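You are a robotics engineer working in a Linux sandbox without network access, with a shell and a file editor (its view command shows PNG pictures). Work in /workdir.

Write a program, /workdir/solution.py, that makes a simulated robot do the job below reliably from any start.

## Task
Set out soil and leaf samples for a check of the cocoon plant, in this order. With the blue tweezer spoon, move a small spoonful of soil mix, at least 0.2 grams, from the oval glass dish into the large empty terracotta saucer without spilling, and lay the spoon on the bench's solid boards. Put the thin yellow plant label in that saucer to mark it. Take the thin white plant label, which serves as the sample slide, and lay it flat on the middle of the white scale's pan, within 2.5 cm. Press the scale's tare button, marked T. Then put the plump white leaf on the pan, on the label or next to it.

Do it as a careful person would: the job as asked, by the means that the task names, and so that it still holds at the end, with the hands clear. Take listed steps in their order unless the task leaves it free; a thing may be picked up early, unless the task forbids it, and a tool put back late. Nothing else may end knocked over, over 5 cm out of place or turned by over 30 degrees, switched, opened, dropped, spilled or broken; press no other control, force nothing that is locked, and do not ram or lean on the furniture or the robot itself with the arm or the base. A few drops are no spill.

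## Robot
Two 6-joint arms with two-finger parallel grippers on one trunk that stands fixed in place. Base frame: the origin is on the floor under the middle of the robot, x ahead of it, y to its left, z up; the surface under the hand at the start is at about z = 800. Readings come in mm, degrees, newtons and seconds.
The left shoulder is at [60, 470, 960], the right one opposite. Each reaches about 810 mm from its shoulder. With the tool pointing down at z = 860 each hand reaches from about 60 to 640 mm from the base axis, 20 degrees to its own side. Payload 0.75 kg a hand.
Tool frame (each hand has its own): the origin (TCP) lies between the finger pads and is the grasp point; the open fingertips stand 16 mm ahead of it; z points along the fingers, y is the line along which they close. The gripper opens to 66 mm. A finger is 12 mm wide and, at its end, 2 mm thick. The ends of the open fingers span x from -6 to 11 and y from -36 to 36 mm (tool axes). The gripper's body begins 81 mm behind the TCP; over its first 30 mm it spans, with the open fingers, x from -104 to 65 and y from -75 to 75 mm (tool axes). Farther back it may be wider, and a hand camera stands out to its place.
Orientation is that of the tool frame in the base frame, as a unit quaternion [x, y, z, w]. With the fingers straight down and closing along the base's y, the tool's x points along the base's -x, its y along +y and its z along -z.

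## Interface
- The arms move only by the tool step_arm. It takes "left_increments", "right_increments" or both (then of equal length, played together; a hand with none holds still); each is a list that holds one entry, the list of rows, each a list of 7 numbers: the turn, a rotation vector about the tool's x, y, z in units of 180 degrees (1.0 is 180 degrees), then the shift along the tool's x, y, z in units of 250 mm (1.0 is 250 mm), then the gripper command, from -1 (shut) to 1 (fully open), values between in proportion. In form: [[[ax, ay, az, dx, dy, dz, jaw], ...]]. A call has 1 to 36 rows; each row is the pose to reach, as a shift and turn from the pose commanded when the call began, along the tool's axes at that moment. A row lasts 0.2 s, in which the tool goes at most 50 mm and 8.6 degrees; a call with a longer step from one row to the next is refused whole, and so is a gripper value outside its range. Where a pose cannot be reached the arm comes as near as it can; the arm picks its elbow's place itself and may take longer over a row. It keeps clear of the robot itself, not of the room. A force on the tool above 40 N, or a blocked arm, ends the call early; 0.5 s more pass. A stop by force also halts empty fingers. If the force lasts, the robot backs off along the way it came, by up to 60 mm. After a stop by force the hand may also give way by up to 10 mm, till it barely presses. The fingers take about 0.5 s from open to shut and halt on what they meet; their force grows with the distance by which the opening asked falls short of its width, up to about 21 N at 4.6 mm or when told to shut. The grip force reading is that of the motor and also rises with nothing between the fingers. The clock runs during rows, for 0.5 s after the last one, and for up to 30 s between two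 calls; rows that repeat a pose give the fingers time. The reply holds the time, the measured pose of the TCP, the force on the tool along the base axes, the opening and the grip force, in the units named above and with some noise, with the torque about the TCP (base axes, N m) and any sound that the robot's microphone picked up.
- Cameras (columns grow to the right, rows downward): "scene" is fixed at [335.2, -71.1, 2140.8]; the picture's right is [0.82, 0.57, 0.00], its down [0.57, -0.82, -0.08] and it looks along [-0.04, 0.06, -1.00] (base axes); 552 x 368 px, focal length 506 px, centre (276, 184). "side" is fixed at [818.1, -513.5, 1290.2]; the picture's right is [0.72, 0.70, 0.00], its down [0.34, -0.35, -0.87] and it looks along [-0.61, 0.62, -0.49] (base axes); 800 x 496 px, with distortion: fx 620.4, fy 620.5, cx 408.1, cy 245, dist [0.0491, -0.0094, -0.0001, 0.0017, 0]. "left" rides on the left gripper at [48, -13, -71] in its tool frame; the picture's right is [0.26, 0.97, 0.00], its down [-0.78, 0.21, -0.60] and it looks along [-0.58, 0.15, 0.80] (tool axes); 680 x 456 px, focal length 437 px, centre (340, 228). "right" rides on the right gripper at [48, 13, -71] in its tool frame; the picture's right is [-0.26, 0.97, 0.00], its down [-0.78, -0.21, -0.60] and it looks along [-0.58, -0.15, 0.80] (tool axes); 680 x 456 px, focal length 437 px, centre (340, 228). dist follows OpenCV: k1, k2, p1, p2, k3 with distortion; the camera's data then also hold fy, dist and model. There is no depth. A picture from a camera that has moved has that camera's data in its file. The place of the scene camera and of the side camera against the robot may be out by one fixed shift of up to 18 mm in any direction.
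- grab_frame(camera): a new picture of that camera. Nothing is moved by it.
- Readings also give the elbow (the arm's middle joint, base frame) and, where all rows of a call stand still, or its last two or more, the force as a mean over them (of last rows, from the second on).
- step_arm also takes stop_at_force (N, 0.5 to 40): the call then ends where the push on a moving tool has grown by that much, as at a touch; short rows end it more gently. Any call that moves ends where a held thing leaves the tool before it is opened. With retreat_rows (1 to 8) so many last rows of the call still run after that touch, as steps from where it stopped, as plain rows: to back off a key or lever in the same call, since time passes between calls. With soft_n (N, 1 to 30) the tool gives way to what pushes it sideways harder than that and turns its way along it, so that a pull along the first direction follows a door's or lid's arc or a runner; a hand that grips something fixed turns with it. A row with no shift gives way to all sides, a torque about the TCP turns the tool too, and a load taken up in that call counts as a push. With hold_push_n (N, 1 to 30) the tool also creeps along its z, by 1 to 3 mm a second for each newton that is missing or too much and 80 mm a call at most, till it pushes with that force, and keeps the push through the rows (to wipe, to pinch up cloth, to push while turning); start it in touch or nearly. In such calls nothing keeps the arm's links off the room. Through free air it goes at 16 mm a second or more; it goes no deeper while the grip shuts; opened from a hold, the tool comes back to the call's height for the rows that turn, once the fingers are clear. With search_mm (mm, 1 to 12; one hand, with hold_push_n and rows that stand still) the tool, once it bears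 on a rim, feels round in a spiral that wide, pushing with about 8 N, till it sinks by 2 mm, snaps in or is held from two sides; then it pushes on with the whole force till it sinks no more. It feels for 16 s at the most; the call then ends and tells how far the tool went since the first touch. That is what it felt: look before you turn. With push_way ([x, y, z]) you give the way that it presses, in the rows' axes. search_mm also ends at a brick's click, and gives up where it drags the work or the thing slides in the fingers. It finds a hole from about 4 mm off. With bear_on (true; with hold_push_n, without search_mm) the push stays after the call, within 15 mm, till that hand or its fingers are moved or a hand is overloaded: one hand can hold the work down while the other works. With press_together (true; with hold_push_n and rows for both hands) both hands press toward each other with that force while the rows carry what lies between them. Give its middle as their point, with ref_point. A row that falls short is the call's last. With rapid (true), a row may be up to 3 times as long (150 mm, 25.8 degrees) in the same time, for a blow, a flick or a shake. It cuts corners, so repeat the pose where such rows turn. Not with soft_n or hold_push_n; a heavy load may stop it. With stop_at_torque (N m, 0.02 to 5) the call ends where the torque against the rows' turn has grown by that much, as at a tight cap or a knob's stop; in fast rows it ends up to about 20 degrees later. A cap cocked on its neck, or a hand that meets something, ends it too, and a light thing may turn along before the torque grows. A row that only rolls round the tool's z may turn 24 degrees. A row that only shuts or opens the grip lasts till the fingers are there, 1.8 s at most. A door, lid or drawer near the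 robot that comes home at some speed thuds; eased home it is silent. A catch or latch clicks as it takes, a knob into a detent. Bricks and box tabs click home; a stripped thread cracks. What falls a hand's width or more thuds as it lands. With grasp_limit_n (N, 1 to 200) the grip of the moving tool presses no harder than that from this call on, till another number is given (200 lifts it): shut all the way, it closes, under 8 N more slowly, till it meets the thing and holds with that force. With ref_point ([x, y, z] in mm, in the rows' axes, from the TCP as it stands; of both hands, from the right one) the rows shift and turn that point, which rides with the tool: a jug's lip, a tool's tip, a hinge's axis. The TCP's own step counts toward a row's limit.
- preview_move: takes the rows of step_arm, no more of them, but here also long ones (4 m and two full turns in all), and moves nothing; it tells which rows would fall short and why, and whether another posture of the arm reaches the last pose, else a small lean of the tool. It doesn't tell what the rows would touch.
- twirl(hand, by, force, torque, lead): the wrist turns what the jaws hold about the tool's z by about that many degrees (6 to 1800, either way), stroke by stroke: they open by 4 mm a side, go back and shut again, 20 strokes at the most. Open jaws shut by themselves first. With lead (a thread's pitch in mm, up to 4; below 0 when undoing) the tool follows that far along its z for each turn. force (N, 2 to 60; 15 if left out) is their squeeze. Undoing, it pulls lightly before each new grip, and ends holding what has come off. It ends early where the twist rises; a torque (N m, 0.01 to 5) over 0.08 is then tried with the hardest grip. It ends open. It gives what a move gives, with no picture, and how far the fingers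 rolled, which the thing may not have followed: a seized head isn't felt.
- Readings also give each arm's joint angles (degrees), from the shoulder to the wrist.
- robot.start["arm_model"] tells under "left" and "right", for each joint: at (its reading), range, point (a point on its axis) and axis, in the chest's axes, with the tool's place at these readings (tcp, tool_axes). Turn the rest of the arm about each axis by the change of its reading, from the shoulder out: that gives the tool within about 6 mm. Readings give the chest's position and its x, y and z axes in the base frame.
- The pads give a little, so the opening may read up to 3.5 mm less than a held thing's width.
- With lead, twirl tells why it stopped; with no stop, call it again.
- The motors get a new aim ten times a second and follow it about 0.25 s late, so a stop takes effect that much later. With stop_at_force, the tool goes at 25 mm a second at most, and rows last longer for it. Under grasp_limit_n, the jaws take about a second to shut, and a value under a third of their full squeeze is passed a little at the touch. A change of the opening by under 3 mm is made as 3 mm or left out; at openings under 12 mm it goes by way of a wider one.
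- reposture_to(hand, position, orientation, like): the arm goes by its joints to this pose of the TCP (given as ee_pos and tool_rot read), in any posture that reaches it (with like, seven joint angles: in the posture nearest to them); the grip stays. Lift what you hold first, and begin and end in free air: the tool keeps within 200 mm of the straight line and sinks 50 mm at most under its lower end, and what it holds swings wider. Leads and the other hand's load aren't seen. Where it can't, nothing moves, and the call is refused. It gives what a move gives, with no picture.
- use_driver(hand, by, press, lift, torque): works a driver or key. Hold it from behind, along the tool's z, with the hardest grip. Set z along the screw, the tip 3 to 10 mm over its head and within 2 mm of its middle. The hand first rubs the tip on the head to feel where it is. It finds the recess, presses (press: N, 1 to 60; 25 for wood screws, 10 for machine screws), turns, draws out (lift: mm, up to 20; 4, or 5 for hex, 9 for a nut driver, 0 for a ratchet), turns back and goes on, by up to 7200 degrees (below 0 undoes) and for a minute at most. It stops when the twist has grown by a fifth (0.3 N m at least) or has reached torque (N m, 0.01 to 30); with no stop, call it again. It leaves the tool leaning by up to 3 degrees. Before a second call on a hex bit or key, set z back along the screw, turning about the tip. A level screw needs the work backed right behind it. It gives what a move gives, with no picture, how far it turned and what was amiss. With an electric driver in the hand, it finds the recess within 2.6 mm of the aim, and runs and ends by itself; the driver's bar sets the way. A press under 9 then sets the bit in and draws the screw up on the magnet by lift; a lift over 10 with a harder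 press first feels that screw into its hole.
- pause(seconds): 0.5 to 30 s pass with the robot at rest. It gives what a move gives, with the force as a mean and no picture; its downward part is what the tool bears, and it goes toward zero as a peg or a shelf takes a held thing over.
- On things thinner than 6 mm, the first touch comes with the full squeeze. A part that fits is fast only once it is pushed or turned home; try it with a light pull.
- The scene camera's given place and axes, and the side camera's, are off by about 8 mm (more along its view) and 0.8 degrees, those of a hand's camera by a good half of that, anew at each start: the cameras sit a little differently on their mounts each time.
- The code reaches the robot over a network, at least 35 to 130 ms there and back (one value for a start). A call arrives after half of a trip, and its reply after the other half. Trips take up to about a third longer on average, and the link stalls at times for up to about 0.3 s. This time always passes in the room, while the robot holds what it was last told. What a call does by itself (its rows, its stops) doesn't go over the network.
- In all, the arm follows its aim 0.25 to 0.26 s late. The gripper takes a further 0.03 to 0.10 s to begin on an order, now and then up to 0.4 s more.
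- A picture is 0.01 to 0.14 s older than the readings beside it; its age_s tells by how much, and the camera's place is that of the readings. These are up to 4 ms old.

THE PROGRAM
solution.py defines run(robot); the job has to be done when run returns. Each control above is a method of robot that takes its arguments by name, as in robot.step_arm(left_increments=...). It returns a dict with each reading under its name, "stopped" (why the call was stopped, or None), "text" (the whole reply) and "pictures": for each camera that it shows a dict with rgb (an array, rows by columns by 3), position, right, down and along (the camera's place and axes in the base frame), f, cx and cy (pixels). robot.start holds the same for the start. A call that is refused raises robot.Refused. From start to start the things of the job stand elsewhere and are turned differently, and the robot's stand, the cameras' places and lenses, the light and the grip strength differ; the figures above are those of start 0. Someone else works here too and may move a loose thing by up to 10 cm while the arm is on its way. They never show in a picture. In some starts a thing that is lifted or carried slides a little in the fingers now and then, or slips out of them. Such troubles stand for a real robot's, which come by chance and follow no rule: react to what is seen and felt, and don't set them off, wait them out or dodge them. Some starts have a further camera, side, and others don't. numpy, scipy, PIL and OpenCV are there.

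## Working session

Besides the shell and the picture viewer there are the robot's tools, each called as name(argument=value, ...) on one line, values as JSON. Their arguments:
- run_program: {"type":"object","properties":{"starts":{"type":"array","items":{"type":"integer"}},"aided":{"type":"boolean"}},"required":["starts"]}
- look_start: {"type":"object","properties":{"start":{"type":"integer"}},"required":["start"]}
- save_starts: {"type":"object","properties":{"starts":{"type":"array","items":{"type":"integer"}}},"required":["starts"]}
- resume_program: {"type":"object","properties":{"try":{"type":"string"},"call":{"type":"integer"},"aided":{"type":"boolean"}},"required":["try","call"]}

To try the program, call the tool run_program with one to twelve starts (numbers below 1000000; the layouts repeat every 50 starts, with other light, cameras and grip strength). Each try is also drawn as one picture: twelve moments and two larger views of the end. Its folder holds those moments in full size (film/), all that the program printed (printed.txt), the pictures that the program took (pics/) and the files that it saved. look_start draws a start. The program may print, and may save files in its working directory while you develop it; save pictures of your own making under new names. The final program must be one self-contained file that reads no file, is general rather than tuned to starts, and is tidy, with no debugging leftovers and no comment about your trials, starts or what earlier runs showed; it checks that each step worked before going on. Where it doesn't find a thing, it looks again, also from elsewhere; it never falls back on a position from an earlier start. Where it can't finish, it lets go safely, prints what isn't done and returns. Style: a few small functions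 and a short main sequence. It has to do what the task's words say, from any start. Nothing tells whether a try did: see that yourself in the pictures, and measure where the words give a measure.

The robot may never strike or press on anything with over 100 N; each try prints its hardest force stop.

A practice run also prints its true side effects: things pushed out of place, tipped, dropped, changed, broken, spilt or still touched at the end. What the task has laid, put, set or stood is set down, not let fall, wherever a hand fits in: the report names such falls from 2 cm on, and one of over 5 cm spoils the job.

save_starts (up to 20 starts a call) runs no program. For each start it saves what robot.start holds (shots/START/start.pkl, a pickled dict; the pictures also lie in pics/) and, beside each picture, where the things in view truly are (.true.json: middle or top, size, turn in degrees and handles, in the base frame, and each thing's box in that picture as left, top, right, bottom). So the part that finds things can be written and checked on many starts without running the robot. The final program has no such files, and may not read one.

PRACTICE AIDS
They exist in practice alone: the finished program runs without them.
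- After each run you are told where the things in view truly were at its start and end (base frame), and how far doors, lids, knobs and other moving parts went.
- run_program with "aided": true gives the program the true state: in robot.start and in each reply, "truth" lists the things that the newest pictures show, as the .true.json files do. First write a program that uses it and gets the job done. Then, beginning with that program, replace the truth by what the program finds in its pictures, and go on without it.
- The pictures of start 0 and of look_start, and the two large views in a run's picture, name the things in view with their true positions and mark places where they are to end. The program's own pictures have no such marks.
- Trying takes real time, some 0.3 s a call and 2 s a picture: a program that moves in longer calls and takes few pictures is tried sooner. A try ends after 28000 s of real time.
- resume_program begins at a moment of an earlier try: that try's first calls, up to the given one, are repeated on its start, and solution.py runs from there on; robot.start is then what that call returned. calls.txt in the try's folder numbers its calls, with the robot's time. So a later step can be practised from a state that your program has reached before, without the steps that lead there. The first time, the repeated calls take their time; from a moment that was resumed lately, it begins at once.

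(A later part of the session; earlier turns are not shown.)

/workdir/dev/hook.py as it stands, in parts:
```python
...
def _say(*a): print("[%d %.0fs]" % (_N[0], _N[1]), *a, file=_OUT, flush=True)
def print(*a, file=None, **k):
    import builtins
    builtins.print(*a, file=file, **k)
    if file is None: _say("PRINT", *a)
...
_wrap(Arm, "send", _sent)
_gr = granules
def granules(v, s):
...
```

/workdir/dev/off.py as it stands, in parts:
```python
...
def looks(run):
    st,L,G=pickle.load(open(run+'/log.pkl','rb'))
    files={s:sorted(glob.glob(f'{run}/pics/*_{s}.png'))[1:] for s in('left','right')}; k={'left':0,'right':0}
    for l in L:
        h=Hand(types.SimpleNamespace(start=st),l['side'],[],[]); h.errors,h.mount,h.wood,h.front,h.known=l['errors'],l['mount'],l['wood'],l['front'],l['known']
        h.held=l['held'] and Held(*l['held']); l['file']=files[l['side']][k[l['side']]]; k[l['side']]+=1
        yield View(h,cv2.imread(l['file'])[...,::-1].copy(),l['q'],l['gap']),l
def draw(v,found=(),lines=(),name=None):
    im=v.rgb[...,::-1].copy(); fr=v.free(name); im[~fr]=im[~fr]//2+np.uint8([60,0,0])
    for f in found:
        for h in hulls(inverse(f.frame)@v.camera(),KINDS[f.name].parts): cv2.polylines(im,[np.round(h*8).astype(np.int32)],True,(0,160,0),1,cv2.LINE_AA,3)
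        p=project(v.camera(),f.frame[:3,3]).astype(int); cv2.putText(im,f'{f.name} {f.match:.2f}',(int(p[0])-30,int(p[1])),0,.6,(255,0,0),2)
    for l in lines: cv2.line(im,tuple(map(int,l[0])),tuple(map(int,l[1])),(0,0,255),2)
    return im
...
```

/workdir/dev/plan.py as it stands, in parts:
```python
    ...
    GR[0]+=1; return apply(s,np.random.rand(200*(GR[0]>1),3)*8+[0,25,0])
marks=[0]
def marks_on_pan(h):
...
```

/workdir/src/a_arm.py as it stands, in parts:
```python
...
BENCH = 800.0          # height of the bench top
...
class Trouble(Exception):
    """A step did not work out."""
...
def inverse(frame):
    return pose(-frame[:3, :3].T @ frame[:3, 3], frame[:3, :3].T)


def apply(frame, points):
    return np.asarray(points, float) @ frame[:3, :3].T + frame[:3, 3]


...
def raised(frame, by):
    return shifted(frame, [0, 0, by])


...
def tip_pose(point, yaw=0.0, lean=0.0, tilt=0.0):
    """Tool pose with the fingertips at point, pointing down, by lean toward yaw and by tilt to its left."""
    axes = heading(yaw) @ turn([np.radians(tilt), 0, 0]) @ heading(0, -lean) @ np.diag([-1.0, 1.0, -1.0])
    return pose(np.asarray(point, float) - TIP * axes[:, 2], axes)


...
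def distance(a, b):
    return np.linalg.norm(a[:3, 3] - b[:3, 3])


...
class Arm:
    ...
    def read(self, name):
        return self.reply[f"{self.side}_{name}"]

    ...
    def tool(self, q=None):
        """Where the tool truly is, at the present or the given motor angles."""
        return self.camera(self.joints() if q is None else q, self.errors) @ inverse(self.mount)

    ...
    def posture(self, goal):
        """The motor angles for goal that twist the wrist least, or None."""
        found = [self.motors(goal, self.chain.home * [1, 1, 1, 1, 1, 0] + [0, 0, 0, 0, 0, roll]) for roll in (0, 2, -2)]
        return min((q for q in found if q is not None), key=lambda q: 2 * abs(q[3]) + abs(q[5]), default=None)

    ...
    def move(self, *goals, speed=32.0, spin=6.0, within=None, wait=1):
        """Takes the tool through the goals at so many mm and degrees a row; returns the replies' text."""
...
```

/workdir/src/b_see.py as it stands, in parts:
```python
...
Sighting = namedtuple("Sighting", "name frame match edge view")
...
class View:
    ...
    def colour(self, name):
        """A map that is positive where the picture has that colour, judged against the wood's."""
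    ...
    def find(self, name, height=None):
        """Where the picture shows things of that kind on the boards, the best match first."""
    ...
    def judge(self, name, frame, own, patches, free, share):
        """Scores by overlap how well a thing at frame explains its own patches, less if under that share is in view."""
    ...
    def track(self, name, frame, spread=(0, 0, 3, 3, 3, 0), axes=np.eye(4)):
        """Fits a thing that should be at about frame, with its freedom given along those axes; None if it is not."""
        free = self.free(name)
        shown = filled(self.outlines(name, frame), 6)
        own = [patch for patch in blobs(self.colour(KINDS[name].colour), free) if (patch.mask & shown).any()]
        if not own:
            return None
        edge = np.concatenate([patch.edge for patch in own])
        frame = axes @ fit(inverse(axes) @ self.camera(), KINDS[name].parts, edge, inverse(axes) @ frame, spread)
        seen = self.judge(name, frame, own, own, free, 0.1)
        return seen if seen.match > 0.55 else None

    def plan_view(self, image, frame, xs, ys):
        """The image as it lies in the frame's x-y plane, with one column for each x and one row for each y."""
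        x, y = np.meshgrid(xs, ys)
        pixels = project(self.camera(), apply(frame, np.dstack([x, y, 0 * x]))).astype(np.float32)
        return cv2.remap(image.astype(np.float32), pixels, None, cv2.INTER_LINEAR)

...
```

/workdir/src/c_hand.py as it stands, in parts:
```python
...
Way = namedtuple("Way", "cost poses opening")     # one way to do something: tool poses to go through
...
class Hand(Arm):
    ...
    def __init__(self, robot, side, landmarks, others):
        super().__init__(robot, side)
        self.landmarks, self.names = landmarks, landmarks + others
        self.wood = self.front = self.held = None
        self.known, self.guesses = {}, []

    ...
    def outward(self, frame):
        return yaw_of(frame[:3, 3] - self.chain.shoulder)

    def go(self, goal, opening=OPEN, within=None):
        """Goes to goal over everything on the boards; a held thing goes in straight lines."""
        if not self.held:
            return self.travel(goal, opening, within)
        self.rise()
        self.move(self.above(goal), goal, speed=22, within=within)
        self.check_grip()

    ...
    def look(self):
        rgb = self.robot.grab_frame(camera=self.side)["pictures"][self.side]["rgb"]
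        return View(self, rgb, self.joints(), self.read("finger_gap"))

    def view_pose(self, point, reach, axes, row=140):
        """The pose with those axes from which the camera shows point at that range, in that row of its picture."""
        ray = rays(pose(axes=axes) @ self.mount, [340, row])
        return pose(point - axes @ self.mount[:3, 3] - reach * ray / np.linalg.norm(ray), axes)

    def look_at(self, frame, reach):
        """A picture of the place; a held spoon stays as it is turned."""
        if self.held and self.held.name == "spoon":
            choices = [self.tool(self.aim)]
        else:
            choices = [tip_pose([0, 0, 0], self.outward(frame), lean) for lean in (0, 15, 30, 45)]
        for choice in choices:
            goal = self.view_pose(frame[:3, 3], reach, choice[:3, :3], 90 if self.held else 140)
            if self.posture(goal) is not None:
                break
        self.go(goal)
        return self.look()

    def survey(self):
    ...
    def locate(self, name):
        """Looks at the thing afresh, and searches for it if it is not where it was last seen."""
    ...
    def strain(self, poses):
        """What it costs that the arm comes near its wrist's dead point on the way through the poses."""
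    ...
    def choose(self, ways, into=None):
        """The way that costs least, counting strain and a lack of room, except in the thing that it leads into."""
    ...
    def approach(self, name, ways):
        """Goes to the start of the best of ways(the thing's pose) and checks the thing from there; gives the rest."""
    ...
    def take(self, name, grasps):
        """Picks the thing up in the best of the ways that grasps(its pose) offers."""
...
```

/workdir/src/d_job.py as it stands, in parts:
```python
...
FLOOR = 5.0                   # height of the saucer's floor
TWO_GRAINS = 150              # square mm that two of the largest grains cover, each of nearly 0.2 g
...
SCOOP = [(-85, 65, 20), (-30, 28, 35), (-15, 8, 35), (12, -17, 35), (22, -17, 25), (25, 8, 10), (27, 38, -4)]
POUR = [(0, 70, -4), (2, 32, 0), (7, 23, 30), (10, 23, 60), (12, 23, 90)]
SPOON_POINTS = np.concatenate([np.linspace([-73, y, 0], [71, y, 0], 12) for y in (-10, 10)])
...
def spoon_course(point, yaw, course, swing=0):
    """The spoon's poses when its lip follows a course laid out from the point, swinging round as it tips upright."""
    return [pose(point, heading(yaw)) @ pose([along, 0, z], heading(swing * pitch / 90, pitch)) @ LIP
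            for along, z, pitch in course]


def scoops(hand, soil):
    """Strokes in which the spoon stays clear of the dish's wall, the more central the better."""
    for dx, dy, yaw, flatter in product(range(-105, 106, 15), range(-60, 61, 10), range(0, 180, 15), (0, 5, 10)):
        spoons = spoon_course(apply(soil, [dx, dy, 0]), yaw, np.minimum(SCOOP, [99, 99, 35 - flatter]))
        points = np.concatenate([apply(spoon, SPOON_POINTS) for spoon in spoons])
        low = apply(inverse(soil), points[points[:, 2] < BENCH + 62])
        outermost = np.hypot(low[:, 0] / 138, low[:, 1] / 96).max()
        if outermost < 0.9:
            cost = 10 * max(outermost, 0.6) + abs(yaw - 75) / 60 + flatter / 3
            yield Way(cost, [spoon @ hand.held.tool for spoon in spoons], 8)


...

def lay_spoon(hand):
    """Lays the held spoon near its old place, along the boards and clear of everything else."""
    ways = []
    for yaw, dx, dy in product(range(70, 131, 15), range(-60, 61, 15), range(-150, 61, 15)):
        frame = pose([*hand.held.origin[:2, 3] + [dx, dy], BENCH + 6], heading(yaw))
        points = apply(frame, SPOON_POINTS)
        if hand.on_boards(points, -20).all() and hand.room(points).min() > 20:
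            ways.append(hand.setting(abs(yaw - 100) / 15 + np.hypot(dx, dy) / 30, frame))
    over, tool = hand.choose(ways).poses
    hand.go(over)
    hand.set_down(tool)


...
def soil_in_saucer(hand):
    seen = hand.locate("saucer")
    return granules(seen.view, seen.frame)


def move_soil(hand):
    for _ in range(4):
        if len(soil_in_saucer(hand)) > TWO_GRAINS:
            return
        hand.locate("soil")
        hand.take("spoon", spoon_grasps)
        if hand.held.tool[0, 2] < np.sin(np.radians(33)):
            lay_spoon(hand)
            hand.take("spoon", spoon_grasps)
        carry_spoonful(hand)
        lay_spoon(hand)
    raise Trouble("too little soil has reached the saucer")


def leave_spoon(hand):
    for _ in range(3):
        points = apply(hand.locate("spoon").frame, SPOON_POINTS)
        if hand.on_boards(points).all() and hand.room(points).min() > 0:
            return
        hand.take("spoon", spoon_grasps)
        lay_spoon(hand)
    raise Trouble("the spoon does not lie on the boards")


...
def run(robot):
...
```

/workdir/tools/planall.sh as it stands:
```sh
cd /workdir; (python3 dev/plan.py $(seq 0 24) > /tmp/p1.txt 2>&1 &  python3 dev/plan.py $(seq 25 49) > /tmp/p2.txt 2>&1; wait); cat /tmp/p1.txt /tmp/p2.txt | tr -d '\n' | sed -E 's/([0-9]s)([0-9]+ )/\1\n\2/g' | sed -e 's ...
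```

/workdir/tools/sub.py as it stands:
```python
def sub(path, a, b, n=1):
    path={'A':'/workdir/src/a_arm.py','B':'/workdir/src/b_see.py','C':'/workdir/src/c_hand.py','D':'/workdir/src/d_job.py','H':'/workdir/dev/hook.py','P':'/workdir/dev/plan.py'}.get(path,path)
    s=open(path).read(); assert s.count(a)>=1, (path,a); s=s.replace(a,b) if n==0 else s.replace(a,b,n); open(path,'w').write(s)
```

resume_program(try="022_start1", call=57, aided=true)

```text
start 1: the program ran to its end; ended at 143 s after 15 calls; force stops 0; side effects: blue spoon is still touched; label doesn't lie flat; picture: runs/023_start1/film.png
truly, at the start (base frame, mm): tweezer spoon middle [269.0, -293.0, 805.0], turned 88.0 degrees; oval glass dish middle [410.0, -5.0, 826.0], turned 0.0 degrees; pot saucer middle [418.0, -315.0, 810.0], turned -179.0 degrees; potting bench top [460.0, -50.0, 800.0], turned -90.0 degrees; plant label middle [570.0, -180.0, 861.0], turned 0.0 degrees; plant label middle [576.0, 170.0, 848.0], turned 0.0 degrees; kitchen scale pan top [408.0, 240.0, 818.0], turned -90.0 degrees; kitchen scale tare button middle [304.0, 185.0, 819.0], slid to -0.0 (shut 0.0, open 2.0); cocoon plant leaf middle [540.0, 227.0, 805.0], turned -112.0 degrees; kitchen scale middle [390.0, 240.0, 809.0], turned -90.0 degrees; sprung prong of the tweezer spoon middle [261.0, -321.0, 805.0], turned to -0.0 degrees (shut 0.0, open 15.0); little terracotta pot middle [620.0, 170.0, 830.0], turned -90.0 degrees; little terracotta pot middle [570.0, -180.0, 830.0], turned -90.0 degrees; fertiliser saucer middle [625.0, 340.0, 809.0], turned -90.0 degrees; shrivelled leaf middle [543.0, -282.0, 803.0], turned -55.0 degrees; tool drawer middle [416.0, -50.0,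 705.0], slid to 0.0 (shut 0.0, open 320.0)
truly, at the end (base frame, mm): tweezer spoon middle [384.0, -280.0, 979.0], turned -39.0 degrees; oval glass dish middle [410.0, -5.0, 826.0], turned 0.0 degrees; pot saucer middle [418.0, -315.0, 810.0], turned -179.0 degrees; potting bench top [460.0, -50.0, 800.0], turned -90.0 degrees; plant label middle [570.0, -180.0, 861.0], turned 0.0 degrees; plant label middle [576.0, 170.0, 848.0], turned 0.0 degrees; kitchen scale pan top [408.0, 240.0, 818.0], turned -90.0 degrees; kitchen scale tare button middle [304.0, 185.0, 819.0], slid to -0.0 (shut 0.0, open 2.0); cocoon plant leaf middle [540.0, 227.0, 805.0], turned -112.0 degrees; sprung prong of the tweezer spoon middle [366.0, -274.0, 1000.0], turned to -0.0 degrees (shut 0.0, open 15.0); shrivelled leaf middle [543.0, -282.0, 803.0], turned -55.0 degrees; kitchen scale middle [390.0, 240.0, 809.0], turned -90.0 degrees; little terracotta pot middle [570.0, -180.0, 830.0], turned -90.0 degrees; cream glazed pot middle [575.0, -435.0, 858.0], turned -90.0 degrees; little terracotta pot middle [620.0, 170.0, 830.0], turned -90.0 degrees; tool drawer middle [416.0, -50.0, 705.0], slid to 0.0 (shut 0.0, open 320.0)
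truly, parts that move: kitchen scale tare button slides from 0 (shut) to 2 (open) mm: -0 at the start, -0 to -0 on the way, -0 at the end; sprung prong of the tweezer spoon turns from 0 (shut) to 15 (open) degrees: -0 at the start, -0 to -0 on the way, -0 at the end; tool drawer slides from 0 (shut) to 320 (open) mm: 0 at the start, 0 to 0 on the way, 0 at the end; cloth drawer slides from 0 (shut) to 320 (open) mm: 0 at the start, 0 to 0 on the way, 0 at the end
```

```bash
cd /workdir && cat > /tmp/o2.py <<'E'
import cv2,sys,numpy as np,glob
fs=sorted(glob.glob(sys.argv[1]+'/o_*.png')); r=[]
for f in fs:
    im=cv2.resize(cv2.imread(f)[110:310,270:430],(200,250),interpolation=cv2.INTER_CUBIC); cv2.putText(im,f.split('o_')[-1][:-4],(3,18),0,.6,(0,255,255),2); r.append(im)
r+=[r[0]*0]*(-len(r)%8)
cv2.imwrite('view/a.png',np.vstack([np.hstack(r[i:i+8]) for i in range(0,len(r),8)]))
E
rm view/a.png; d=$(ls -d runs/023*); python3 /tmp/o2.py $d; cat $d/dev.txt | cut -c1-120 | grep -v held
```

```text
[3 126s] a030 [ 14.   5. 109.   5.  64. -71.]
[5 133s] a090 [ 50.  21. 102. -51.  83. -49.]
[7 134s] a097 [ 53.  21. 104. -57.  85. -47.]
[9 136s] a105 [ 57.  22. 107. -64.  88. -44.]
[11 138s] a112 [ 59.  23. 109. -69.  91. -41.]
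[13 140s] a120 [ 62.  24. 113. -75.  94. -38.]
[15 142s] a130 [ 64.  26. 118. -83.  99. -32.]
[15 142s] cpu 0
```

View /workdir/view/a.png

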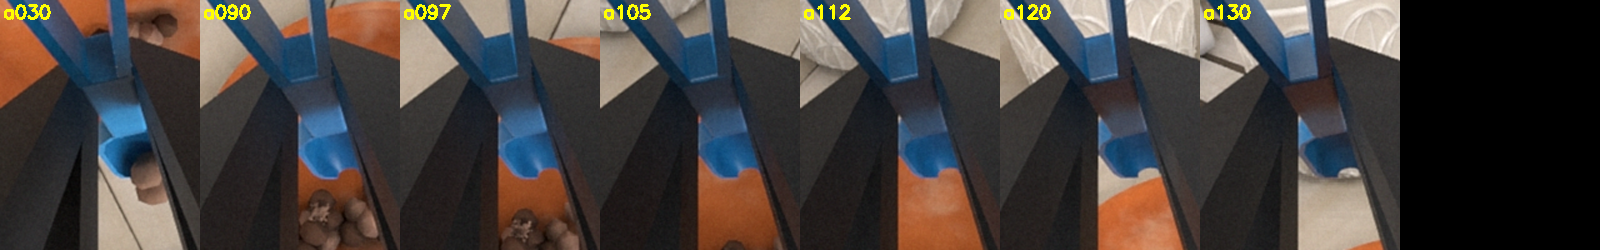

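```bash
cd /workdir && cat > /tmp/s5.py <<'E'
exec(open('/workdir/dev/off.py').read())
ims=[]
for run in('runs/019_start0','runs/019_start1'):
    k=0
    for v,l in looks(run):
        if l['held'] and l['side']=='left' and l['by'][-3:].count('approach') and 'find_near' not in l['by'] and k<2:
            k+=1
            im=draw(v,[Sighting('scale',l['known']['scale'],1,0,0)],name='scale'); m=v.colour('white')>0
            cv2.drawContours(im,cv2.findContours(m.astype(np.uint8),cv2.RETR_LIST,cv2.CHAIN_APPROX_NONE)[0],-1,(0,0,255),1); ims.append(im)
            sm=cv2.GaussianBlur(v.rgb.astype(np.float32),(0,0),1.5); r,g,b=np.log((sm+6)/(v.hand.wood+6)).transpose(2,0,1)
            ims.append(cv2.applyColorMap(np.uint8(np.clip((b-r+.1)/.4*255,0,255)),cv2.COLORMAP_JET)); print(v.hand.wood,np.round((b-r)[40,20::60],2)*100)
cv2.imwrite('view/a.png',cv2.resize(np.vstack([np.hstack(ims[i:i+4]) for i in(0,4)]),None,fx=.6,fy=.6,interpolation=cv2.INTER_AREA))
E
python3 /tmp/s5.py
```

```text
[189. 172. 155.] [-2. 16. 16. 16. 17. 17. 17. 17. 17. 17. 17.]
[189. 172. 155.] [16. 17. 18. 18. 17. 18. 17. 17. 16. 16.  8.]
[176. 166. 148.] [-0. 16. 16. 16. 17. 18. 18. 17. 18. 18. 18.]
[176. 166. 148.] [16. 17. 18. 19. 18. 18. 18. 18. 18. 18.  4.]
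```

View /workdir/view/a.png

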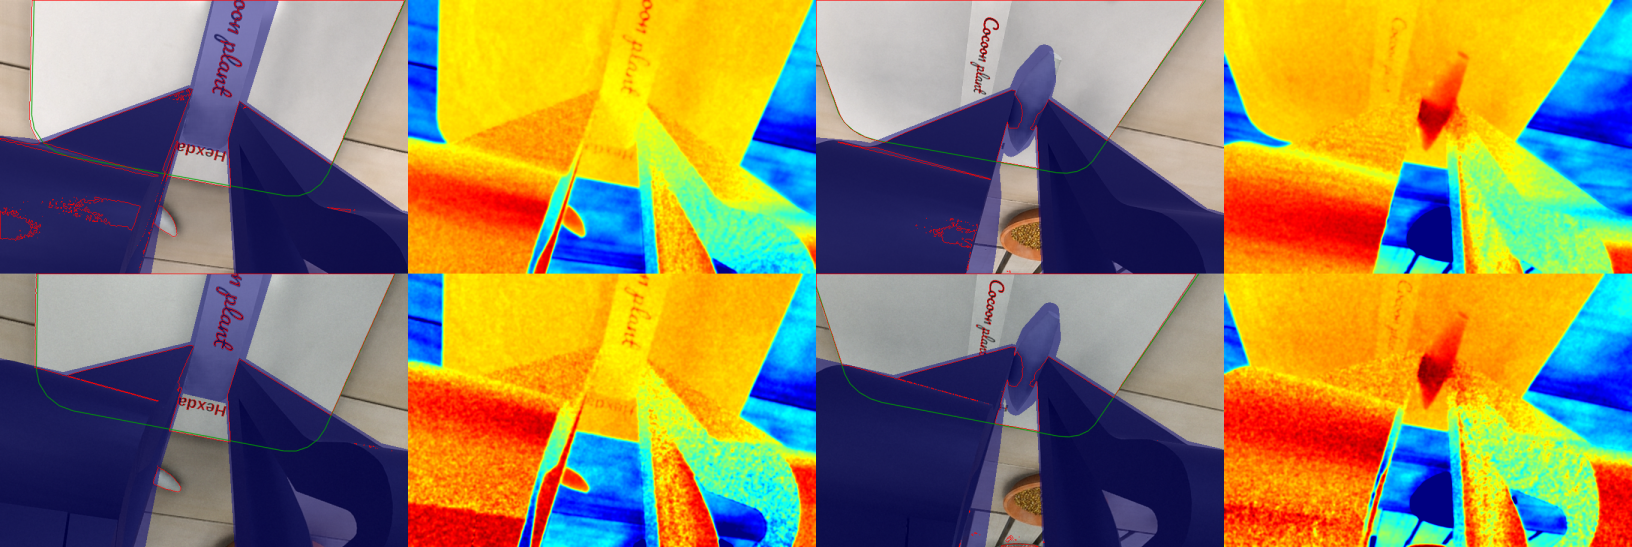

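```bash
cd /workdir && python3 - <<'E'
exec(open('/workdir/tools/sub.py').read())
sub('B',"seen = self.judge(name, frame, own, own, free, 0.1)","seen = self.judge(name, frame, own, own, free, 0)")
sub('C','''            choices = [tip_pose([0, 0, 0], self.outward(frame), lean) for lean in (0, 15, 30, 45)]
        for choice in choices:
            goal = self.view_pose(frame[:3, 3], reach, choice[:3, :3], 90 if self.held else 140)
            if self.posture(goal) is not None:
                break
        self.go(goal)
        return self.look()
''','''            choices = [tip_pose([0, 0, 0], self.outward(frame), lean) for lean in (0, -15, 15, -30, 30, 45)]
        for choice in choices:
            goal = self.view_pose(frame[:3, 3], reach, choice[:3, :3], 90 if self.held else 140)
            if goal[0, 3] > 150 and self.strain([goal]) < np.inf:
                self.go(goal)
                break
        return self.look()
''')
sub('C',"self.known, self.guesses = {}, []","self.known, self.guesses, self.holes = {}, [], []")
s=open('/workdir/src/d_job.py').read()
a=s.index("def scoops(hand, soil):"); b=s.index("def lay_spoon(hand):")
s=s[:a]+'''def scoop(hand):
    """Dips the spoon at a fresh spot, well away from the dish's wall."""
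    soil, ways = hand.known["soil"], []
    for dx, dy, yaw, flatter in product(range(-105, 106, 15), range(-60, 61, 10), range(0, 180, 15), (0, 5, 10)):
        spoons = spoon_course(apply(soil, [dx, dy, 0]), yaw, np.minimum(SCOOP, [99, 99, 35 - flatter]))
        points = np.concatenate([apply(spoon, SPOON_POINTS) for spoon in spoons])
        low = apply(inverse(soil), points[points[:, 2] < BENCH + 62])
        outermost = np.hypot(low[:, 0] / 138, low[:, 1] / 96).max()
        if outermost < 0.9:
            poses = [spoon @ hand.held.tool for spoon in spoons]
            dug = sum(max(0, 30 - distance(poses[-1], hole)) for hole in hand.holes)
            ways.append(Way(10 * max(outermost, 0.6) + abs(yaw - 75) / 60 + flatter / 3 + dug / 5, poses, 8))
    start, *stroke = hand.choose(ways, "soil").poses
    hand.go(start, within=2)
    seen = hand.look().track("soil", soil)
    if not seen or distance(seen.frame, soil) > 25:
        raise Trouble("the dish is not where it was seen")
    hand.holes.append(stroke[-1])
    hand.move(*stroke, speed=6, spin=3, wait=3)


def pour(hand):
    """Tips the spoon low over the saucer and then, a little higher, past upright so that no grain stays in it."""
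    def ways(saucer):
        for yaw, swing, height in product(range(0, 140, 10), range(0, 106, 15), (40, 55)):
            spoons = spoon_course(apply(saucer, [0, 0, FLOOR]), yaw, POUR + [(5, height, 105)], swing)
            cost = abs(yaw - 75) / 30 + abs(swing - 45) / 60 + (height - 40) / 10
            yield Way(cost, [spoon @ hand.held.tool for spoon in spoons], 8)

    poses = hand.approach("saucer", ways)
    hand.move(*poses, speed=7, spin=4, wait=5)
    hand.move(raised(poses[1], 70), speed=15)


'''+s[b:]
a=s.index("def move_soil(hand):"); b=s.index("def leave_spoon(hand):")
s=s[:a]+'''def soil_in_bowl(spoon):
    """How many square mm of the bowl of the spoon in that sighting are not blue."""
    blue = spoon.view.plan_view(spoon.view.colour("blue"), raised(spoon.frame, 5), np.arange(34, 65.0), np.arange(-4, 5.0))
    return np.sum(blue < -0.25)


def move_soil(hand):
    for _ in range(5):
        enough = len(soil_in_saucer(hand)) > TWO_GRAINS
        if enough and soil_in_bowl(hand.locate("spoon")) < 12:
            return
        hand.locate("soil")
        hand.take("spoon", spoon_grasps)
        if hand.held.tool[0, 2] < np.sin(np.radians(33)):
            lay_spoon(hand)
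            hand.take("spoon", spoon_grasps)
        if not enough:
            scoop(hand)
        pour(hand)
        lay_spoon(hand)
    raise Trouble("too little soil has reached the saucer, or some has stayed in the spoon")


'''+s[b:]
s=s.replace("(10, 23, 60), (12, 23, 90)]","(10, 23, 60), (10, 25, 85)]")
open('/workdir/src/d_job.py','w').write(s)
sub('P',"marks=[0]","soil_in_bowl=lambda s:0\nmarks=[0]")
sub('H',"_gr = granules",'''_sb = soil_in_bowl
def soil_in_bowl(s):
    o = _sb(s); _say("  bowl", o); return o
_gr = granules''')
E
cat > /tmp/s6.py <<'E'
exec(open('/workdir/dev/off.py').read())
ims=[]
for run in('runs/019_start0','runs/019_start1','runs/018_start0','runs/017_start6'):
    for v,l in looks(run):
        if l['side']=='right' and not l['held'] and 'find_near' in l['by'] and ('take' in l['by'] or 'leave_spoon' in l['by']):
            f=v.find('spoon')
            if not f: continue
            s=f[0]; o=soil_in_bowl(s); print(run[5:],l['n'],o,end='; ')
            im=v.plan_view(v.rgb,raised(s.frame,5),np.arange(20,80,.3),np.arange(-15,15,.3))[...,::-1].astype(np.uint8).copy(); cv2.putText(im,str(o),(2,20),0,.7,(0,0,255),2); ims.append(im)
ims+=[ims[0]*0]*(-len(ims)%8)
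cv2.imwrite('view/a.png',np.vstack([np.hstack(ims[i:i+8]) for i in range(0,len(ims),8)]))
E
python3 /tmp/s6.py; sh tools/planall.sh; echo; cat /tmp/p.txt | sed -E 's/ 0\.[0-9]//g' | awk '{$2="";print}' | sed -e 's/ soil -9//' -e 's/(ms, [0-9]*)//g' | tr '\n' ';'
```

```text
018_start0 28 0; 018_start0 112 0; 018_start0 201 0; 018_start0 288 0; 017_start6 28 0; 
0  62 q5 25 q4 99 leaf 1 | ways 6.1 1.4;1  32 q5 26 q4 89 leaf 1 | ways 6.0;2  36 q5 25 q4 99 leaf 1 | ways 6.1;3  64 q5 26 q4 89 leaf 1 | ways 5.6 6.0;4  42 q5 25 q4 99 leaf 1 | ways 6.1 1.8;5  64 q5 26(add_leaf, 1205) q4 89 leaf -0 | ways 6.0 6.4 1.0;6  73 q5 25 q4 81 leaf 1 | ways 6.0 1.1;7  64 q5 26 q4 89 leaf -0 | ways 6.0 7.4;8  56 q5 25(add_leaf, 1321) q4 80 leaf 0 | ways 5.6 6.0 6.6;9  64 q5 25 q4 101 leaf 1 | ways 6.0 1.8;10  35 q5 26 q4 89 leaf 1 | ways 6.0;11  64 q5 26 q4 89 leaf 1 | ways 6.0;12  62 q5 25 q4 99 leaf 1 | ways 6.1;13  64 q5 26 q4 89 leaf 0 | ways 6.0 6.9;14  64 q5 26 q4 89 leaf 1 | ways 6.0 2.8 1.6;15  73 q5 25 q4 81 leaf 1 | ways 6.0;16  75 q5 24(add_leaf, 1236) q4 85 leaf -4 | ways 6.0 26.1 1.9;17  75 q5 25(add_leaf, 1197) q4 82 leaf 0 | ways 6.0 5.4 1.0;18  75 q5 25 q4 82 leaf 1 | ways 6.0;19  60 q5 25 q4 85 leaf 1 | ways 6.0;20  40 q5 26 q4 89 leaf 1 | ways 6.0 1.8;21  63 q5 24 q4 87 leaf 1 | ways 6.7;22  51 q5 28(mk, 686) q4 92 leaf 1 | ways 6.0 1.4;23  34 q5 29 q4 82 leaf 0 | ways 6.0 4.9;24  42 q5 19 q4 82 leaf 1 | ways 5.2 6.0 2.8;25  63 q5 27(mk, 627) q4 92 leaf 1 | ways 10.6 1.1;26  61 q5 22 q4 102 leaf 1 | ways 6.2;27  64 q5 26 q4 89 leaf 1 | ways 6.0;28  34 q5 25 q4 80 leaf 1 | ways 6.0 1.5;29  73 q5 25 q4 81 leaf 0 | ways 6.0 5.3;30  62 q5 21 q4 99 leaf -0 | ways 4.7 6.1 6.5 1.0;31  49 q5 22 q4 102 leaf 0 | ways 6.3 4.8;32  47 q5 23 q4 92 leaf 1 | ways 4.0 8.2;33  62 q5 23(add_leaf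, 1202) q4 99 leaf 0 | ways 6.2 6.1 1.6;34  71 q5 28 q4 82 leaf 1 | ways 6.0;35  73 q5 25 q4 81 leaf 1 | ways 6.0;36  57 q5 26 q4 89 leaf 0 | ways 6.0 7.2;37  75 q5 21(add_leaf, 1199) q4 92 leaf 1 | ways 8.2 4.9 1.0;38  62 q5 25 q4 99 leaf 0 | ways 6.1 3.7;39  64 q5 26 q4 89 leaf 0 | ways 6.2 2.6;40  64 q5 17(add_leaf, 1149) q4 102 leaf 1 | ways 6.2 4.1 1.5;41  64 q5 26 q4 89 leaf 1 | ways 6.0;42  63 q5 25 q4 89 leaf 1 | ways 6.1 1.5;43  64 q5 25(mk, 681) q4 83 leaf 1 | ways 6.0;44  64 q5 26 q4 89 leaf 1 | ways 6.0 5.0;45  63 q5 25 q4 92 leaf 0 | ways 6.2 3.6;46  33 q5 26 q4 89 leaf 1 | ways 6.0;47  75 q5 18(add_leaf, 1126) q4 82 leaf 1 | ways 6.0 3.4 1.6;48  64 q5 26 q4 89 leaf 1 | ways 6.0 1.0 1.8;49  53 q5 28 q4 82 leaf 1 | ways 6.0;
```

View /workdir/view/a.png

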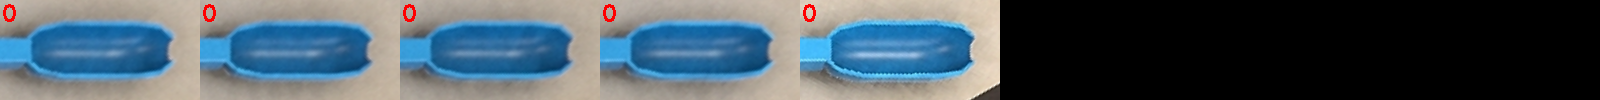

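```bash
cd /workdir && cat build.sh && wc -l src/*.py dev/*.py && cat src/a_arm.py
```

```text
#!/bin/sh
# build.sh [extra dev files]
cd /workdir; cat src/a_arm.py src/b_see.py src/c_hand.py src/d_job.py "$@" > solution.py; python3 -m py_compile solution.py && wc -l solution.py
   321 src/a_arm.py
   323 src/b_see.py
   239 src/c_hand.py
   262 src/d_job.py
    23 dev/an1.py
    26 dev/an2.py
    20 dev/an3.py
    15 dev/an4.py
    24 dev/an5.py
    51 dev/ba1.py
    33 dev/ba2.py
    72 dev/ba3.py
    28 dev/cal0.py
   266 dev/ctl.py
    17 dev/e1.py
    30 dev/e2.py
    25 dev/e3.py
    33 dev/e4.py
    11 dev/e5.py
    12 dev/e6.py
     6 dev/fake.py
    41 dev/fin1.py
    84 dev/hook.py
    29 dev/kin.py
    50 dev/lib0.py
    23 dev/load.py
    20 dev/off.py
    61 dev/plan.py
    11 dev/res.py
   310 dev/see.py
    60 dev/vis0.py
    19 dev/x1.py
    19 dev/x2.py
    15 dev/x3.py
    20 dev/x4.py
     8 dev/x5.py
  2607 total
"""Sets out soil and leaf samples with two soft arms, guided by their hand cameras.

Each arm first surveys its half of the bench and works out its own joint and camera errors from the
board seams and the outlines of things. Every thing is then looked at afresh before it is touched.
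Lengths are in mm; a frame or pose is a 4 x 4 matrix in the base frame unless said otherwise.
"""
from collections import namedtuple
from itertools import product

import cv2
import numpy as np
from scipy.optimize import least_squares
from scipy.spatial.transform import Rotation

BENCH = 800.0          # height of the bench top
BOARD = 120.0          # width of each of its four solid boards
CLEAR = 935.0          # fingertip height that passes over everything on the boards
TIP = 16.0             # fingertips ahead of the grasp point
OPEN = 66.0
FOCAL, CENTRE = 436.6, np.array([339.5, 227.5])
PIXELS = np.mgrid[:456, :680][::-1].transpose(1, 2, 0).astype(float)

JOINTS = [0, 1, 3, 4, 5, 6]
SAG = np.array([0, -0.4, 0.35, 0, 0, 0])                  # degrees that each joint rests off its command
FRICTION = np.array([0.18, 0.4, 0.5, 0.2, 0.28, 0.15])    # and trails it by when moving
SHOULDER_SAG, SHOULDER_FRICTION = 1.57, 0.63              # what the shoulder adds for each unit of load
# How large the unknown errors may be: joint offsets, camera turn and shift, flex under load, base height.
ERROR_SPREAD = np.array([1, 1, 1, 3, 2, 3] + [1, 1, 2.5, 6, 6, 8] + [0.01, 0.5, 0.5, 2, 2, 0.01] + [3])


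class Trouble(Exception):
    """A step did not work out."""


# ---------------------------------------------------------------- geometry

def turn(vector):
    return cv2.Rodrigues(np.asarray(vector, float))[0]


def turn_of(matrix):
    return Rotation.from_matrix(matrix[:3, :3]).as_rotvec()


def pose(position=(0, 0, 0), axes=np.eye(3)):
    frame = np.eye(4)
    frame[:3, :3], frame[:3, 3] = axes, position
    return frame


def inverse(frame):
    return pose(-frame[:3, :3].T @ frame[:3, 3], frame[:3, :3].T)


def apply(frame, points):
    return np.asarray(points, float) @ frame[:3, :3].T + frame[:3, 3]


def shifted(frame, by):
    return pose(frame[:3, 3] + by, frame[:3, :3])


def raised(frame, by):
    return shifted(frame, [0, 0, by])


def nudged(frame, six):
    """The frame turned about its own origin (degrees) and shifted, both along the outer axes."""
    return pose(frame[:3, 3] + six[3:], turn(np.radians(six[:3])) @ frame[:3, :3])


def heading(yaw, pitch=0.0):
    """Axes whose x points along the compass angle yaw, dipped by pitch."""
    return turn([0, 0, np.radians(yaw)]) @ turn([0, np.radians(pitch), 0])


def yaw_of(direction):
    return np.degrees(np.arctan2(direction[1], direction[0]))


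def tip_pose(point, yaw=0.0, lean=0.0, tilt=0.0):
    """Tool pose with the fingertips at point, pointing down, by lean toward yaw and by tilt to its left."""
    axes = heading(yaw) @ turn([np.radians(tilt), 0, 0]) @ heading(0, -lean) @ np.diag([-1.0, 1.0, -1.0])
    return pose(np.asarray(point, float) - TIP * axes[:, 2], axes)


def blend(a, b, share):
    swing = turn((1 - share) * turn_of(a[:3, :3] @ b[:3, :3].T))
    return pose(a[:3, 3] + share * (b[:3, 3] - a[:3, 3]), swing @ b[:3, :3])


def distance(a, b):
    return np.linalg.norm(a[:3, 3] - b[:3, 3])


def angle(a, b):
    return np.degrees(np.linalg.norm(turn_of(a[:3, :3] @ b[:3, :3].T)))


def eased(count):
    """Shares of a way, one for each row, that start and end slowly."""
    share = np.arange(1, np.ceil(count) + 1) / np.ceil(count)
    return share - 0.4 * np.sin(2 * np.pi * share) / (2 * np.pi)


# ---------------------------------------------------------------- moving one arm

class Chain:
    """Forward and inverse kinematics of one arm, from the robot's own model."""

    def __init__(self, start, side):
        model = start["arm_model"][side]
        chest = pose(start["chest position"], np.array(start["chest axes"]).T)
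        self.home = np.radians(model["at"])[JOINTS]
        self.limits = np.radians(model["range"])[JOINTS] + np.radians([4, -4])
        self.limits[2, 0] = np.radians(20)
        self.points = apply(chest, model["point"])[JOINTS]
        axes = np.array(model["axis"])[JOINTS] @ chest[:3, :3].T
        self.axes = axes / np.linalg.norm(axes, axis=1)[:, None]
        self.tool = pose(start[side + "_ee_pos"],
                         Rotation.from_matrix(chest[:3, :3] @ np.array(model["tool_axes"]).T).as_matrix())
        self.shoulder, elbow, wrist = self.points[[1, 2, 4]]
        self.wrist = apply(inverse(self.tool), wrist)
        self.span = np.linalg.norm(elbow - self.shoulder) + np.linalg.norm(wrist - elbow)

    def forward(self, q):
        """The tool's pose and its Jacobian."""
        frame, axes, points = np.eye(4), [], []
        for axis, point, change in zip(self.axes, self.points, q - self.home):
            axes.append(frame[:3, :3] @ axis)
            points.append(apply(frame, point))
            swing = turn(axis * change)
            frame = frame @ pose(point - swing @ point, swing)
        frame = frame @ self.tool
        return frame, np.vstack([np.cross(axes, frame[:3, 3] - points).T, np.transpose(axes)])

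    def load(self, q):
        """Lever of the hand's weight about each joint, in units of 400 mm."""
        frame, jacobian = self.forward(q)
        return (jacobian[2] + np.cross(jacobian[3:].T, -120 * frame[:3, 2])[:, 2]) / 400

    def solve(self, goal, q):
        """Joint angles for goal, found from q, and what is left of the error."""
        weight = np.array([1, 1, 1, 200, 200, 200.0])
        for _ in range(40):
            frame, jacobian = self.forward(q)
            error = weight * np.r_[goal[:3, 3] - frame[:3, 3], turn_of(goal[:3, :3] @ frame[:3, :3].T)]
            if np.linalg.norm(error) < 0.02:
                break
            jacobian = jacobian * weight[:, None]
            step = np.linalg.solve(jacobian.T @ jacobian + 16 * np.eye(6), jacobian.T @ error)
            q = np.clip(q + step / max(1, np.abs(step).max() / 0.3), *self.limits.T)
        return q, np.linalg.norm(error)


class Arm:
    """Moves the true tool of one soft arm, making up for its joint errors, sag and friction."""

    def __init__(self, robot, side):
        self.robot, self.side, self.reply = robot, side, robot.start
        self.sign = 1 if side == "left" else -1
        self.chain = Chain(robot.start, side)
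        s = self.sign
        axes = [[0.256 * s, 0.967, 0], [-0.775, 0.205 * s, -0.597], [-0.577, 0.153 * s, 0.802]]
        self.drawn_mount = pose([48, -12.75 * s, -70.8], Rotation.from_matrix(np.transpose(axes)).as_matrix())
        self.mount = shifted(self.drawn_mount, [-3.5, 0, 0])     # the camera as seen from the true tool
        self.errors = np.zeros(len(ERROR_SPREAD))
        self.learned = np.zeros((2, 6))                          # further lag, going down and going up
        self.opening = OPEN
        self.rest()
        self.command, self.anchored = self.reading(), False

    def read(self, name):
        return self.reply[f"{self.side}_{name}"]

    def reading(self):
        return pose(self.read("ee_pos"), Rotation.from_quat(self.read("tool_rot")).as_matrix())

    def joints(self):
        return self.chain.solve(self.reading(), np.radians(self.read("joint angles"))[JOINTS])[0]

    def rest(self):
        self.aim, self.direction = self.joints(), np.zeros(6)

    def anchor(self):
        """Makes the commanded pose known exactly by commanding an absolute one."""
        goal = raised(self.reading(), 5)
        self.reply = self.robot.reposture_to(
            hand=self.side, position=goal[:3, 3].tolist(), like=self.read("joint angles"),
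            orientation=Rotation.from_matrix(goal[:3, :3]).as_quat().tolist())
        self.command, self.anchored = goal, True
        self.rest()

    def bend(self, q, errors):
        """How far the links truly stand from the motor angles q."""
        return np.radians(errors[:6] + errors[12:18] * self.chain.load(q))

    def camera(self, q, errors):
        links = raised(self.chain.forward(q + self.bend(q, errors))[0], errors[18])
        return links @ nudged(np.eye(4), errors[6:12]) @ self.drawn_mount

    def tool(self, q=None):
        """Where the tool truly is, at the present or the given motor angles."""
        return self.camera(self.joints() if q is None else q, self.errors) @ inverse(self.mount)

    def motors(self, goal, near):
        """Motor angles close to near that bring the true tool to goal, or None."""
        links = goal @ self.mount @ inverse(nudged(np.eye(4), self.errors[6:12]) @ self.drawn_mount)
        links = raised(links, -self.errors[18])
        if np.linalg.norm(apply(links, self.chain.wrist) - self.chain.shoulder) > self.chain.span:
            return None
        q, error = self.chain.solve(links, near)
        return q - self.bend(q, self.errors) if error < 1 else None

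    def posture(self, goal):
        """The motor angles for goal that twist the wrist least, or None."""
        found = [self.motors(goal, self.chain.home * [1, 1, 1, 1, 1, 0] + [0, 0, 0, 0, 0, roll]) for roll in (0, 2, -2)]
        return min((q for q in found if q is not None), key=lambda q: 2 * abs(q[3]) + abs(q[5]), default=None)

    def lag(self, q):
        """How far the joints stay from their command while moving as they now do."""
        load = np.eye(6)[1] * -self.chain.load(q)
        lag = SAG + SHOULDER_SAG * load - self.direction * (FRICTION + SHOULDER_FRICTION * np.abs(load))
        upward = (self.direction + 1) / 2
        return np.radians(lag) + upward * self.learned[1] + (1 - upward) * self.learned[0]

    def send(self, aims, **options):
        """Plays rows through the motor angles, leading each joint by its lag."""
        goals = [self.command]
        for q in aims:
            moving = np.abs(q - self.aim) > 5e-4
            self.direction = np.where(moving, np.sign(q - self.aim), self.direction)
            self.aim = np.where(moving, q, self.aim)
            last, goal = goals[-1], self.chain.forward(q - self.lag(q))[0]
            count = 1 + int(max(distance(last, goal) / 45, angle(last, goal) / 8))
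            goals += [blend(last, goal, (k + 1) / count) for k in range(count)]
        heard = ""
        for batch in (goals[first:first + 36] for first in range(1, len(goals), 36)):
            steps = [inverse(self.command) @ goal for goal in batch]
            rows = np.array([[*(turn_of(s) / np.pi), *(s[:3, 3] / 250), 2 * self.opening / OPEN - 1] for s in steps])
            self.reply = self.robot.step_arm(**{self.side + "_increments": [rows.tolist()]}, **options)
            self.command, heard = batch[-1], heard + self.reply["text"]
            if self.reply["stopped"]:
                self.rest()
                self.command, self.anchored = self.reading(), False
                raise Trouble(f"the {self.side} arm was stopped: {self.reply['stopped']}")
        return heard

    def path(self, q, goals, speed=32.0, spin=6.0):
        """Motor angles, row by row from q, for straight lines through the goals, or None."""
        here, aims = self.tool(q), []
        for goal in goals:
            for share in eased(1.4 * max(distance(here, goal) / speed, angle(here, goal) / spin, 0.5)):
                q = self.motors(blend(here, goal, share), q)
                if q is None:
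                    return None
                aims.append(q)
            here = goal
        return aims

    def move(self, *goals, speed=32.0, spin=6.0, within=None, wait=1):
        """Takes the tool through the goals at so many mm and degrees a row; returns the replies' text."""
        aims = self.path(self.aim, goals, speed, spin)
        if aims is None:
            raise Trouble(f"the {self.side} hand cannot reach {np.round(goals[-1][:3, 3])}")
        heard = self.send(aims + aims[-1:] * wait)
        if within:
            self.settle(aims[-1], within)
        return heard

    def settle(self, q, within):
        """Learns what each joint still lacks and closes in on the motor angles q."""
        for _ in range(4):
            now = self.joints()
            if distance(self.tool(now), self.tool(q)) < within and angle(self.tool(now), self.tool(q)) < 1.5:
                return
            lack = np.where(np.abs(now - q) < 0.04, now - q, 0)
            self.learned[(self.direction > 0).astype(int), np.arange(6)] += 0.7 * np.clip(lack, -0.01, 0.01)
            self.aim = np.where(np.abs(lack) > 3e-3, now, q)
            self.send([q, q])

    def in_reach(self, frame):
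        """Whether the wrist gets there with the elbow still well bent."""
        return np.linalg.norm(apply(frame, self.chain.wrist) - self.chain.shoulder) < self.chain.span - 15

    def above(self, frame):
        """The pose over frame at the travelling height, drawn in if it is out of reach."""
        frame = raised(frame, max(0, CLEAR - apply(frame, [0, 0, TIP])[2]))
        for _ in range(20):
            outward = (apply(frame, self.chain.wrist) - self.chain.shoulder) * [1, 1, 0]
            frame = frame if self.in_reach(frame) else shifted(frame, -10 * outward / np.linalg.norm(outward))
        return frame

    def rise(self):
        here = self.tool(self.aim)
        if distance(here, self.above(here)) > 2:
            self.move(self.above(here), speed=22)
        if not self.anchored:
            self.anchor()

    def travel(self, goal, opening, within=None):
        """Rises, swings over by the joints and comes down to goal."""
        self.rise()
        self.opening, q = opening, self.posture(self.above(goal))
        if q is None:
            raise Trouble(f"the {self.side} hand cannot get over {np.round(goal[:3, 3])}")
        rows = np.degrees(np.abs(q - self.aim) / [3, 3, 4, 6, 6, 7]).max()
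        aims = [self.aim + share * (q - self.aim) for share in eased(1.4 * rows + 1)]
        descent = self.path(q, [goal])
        if descent is None:
            raise Trouble(f"the {self.side} hand cannot reach {np.round(goal[:3, 3])}")
        self.send(aims + descent + descent[-1:])
        if within:
            self.settle(descent[-1], within)

    def grip(self, opening, rows=3, **options):
        """Works the fingers with the joints resting in the middle of their friction; returns the gap."""
        self.rest()
        self.opening = opening
        self.send([self.aim] * rows, **options)
        return self.read("finger_gap")
```

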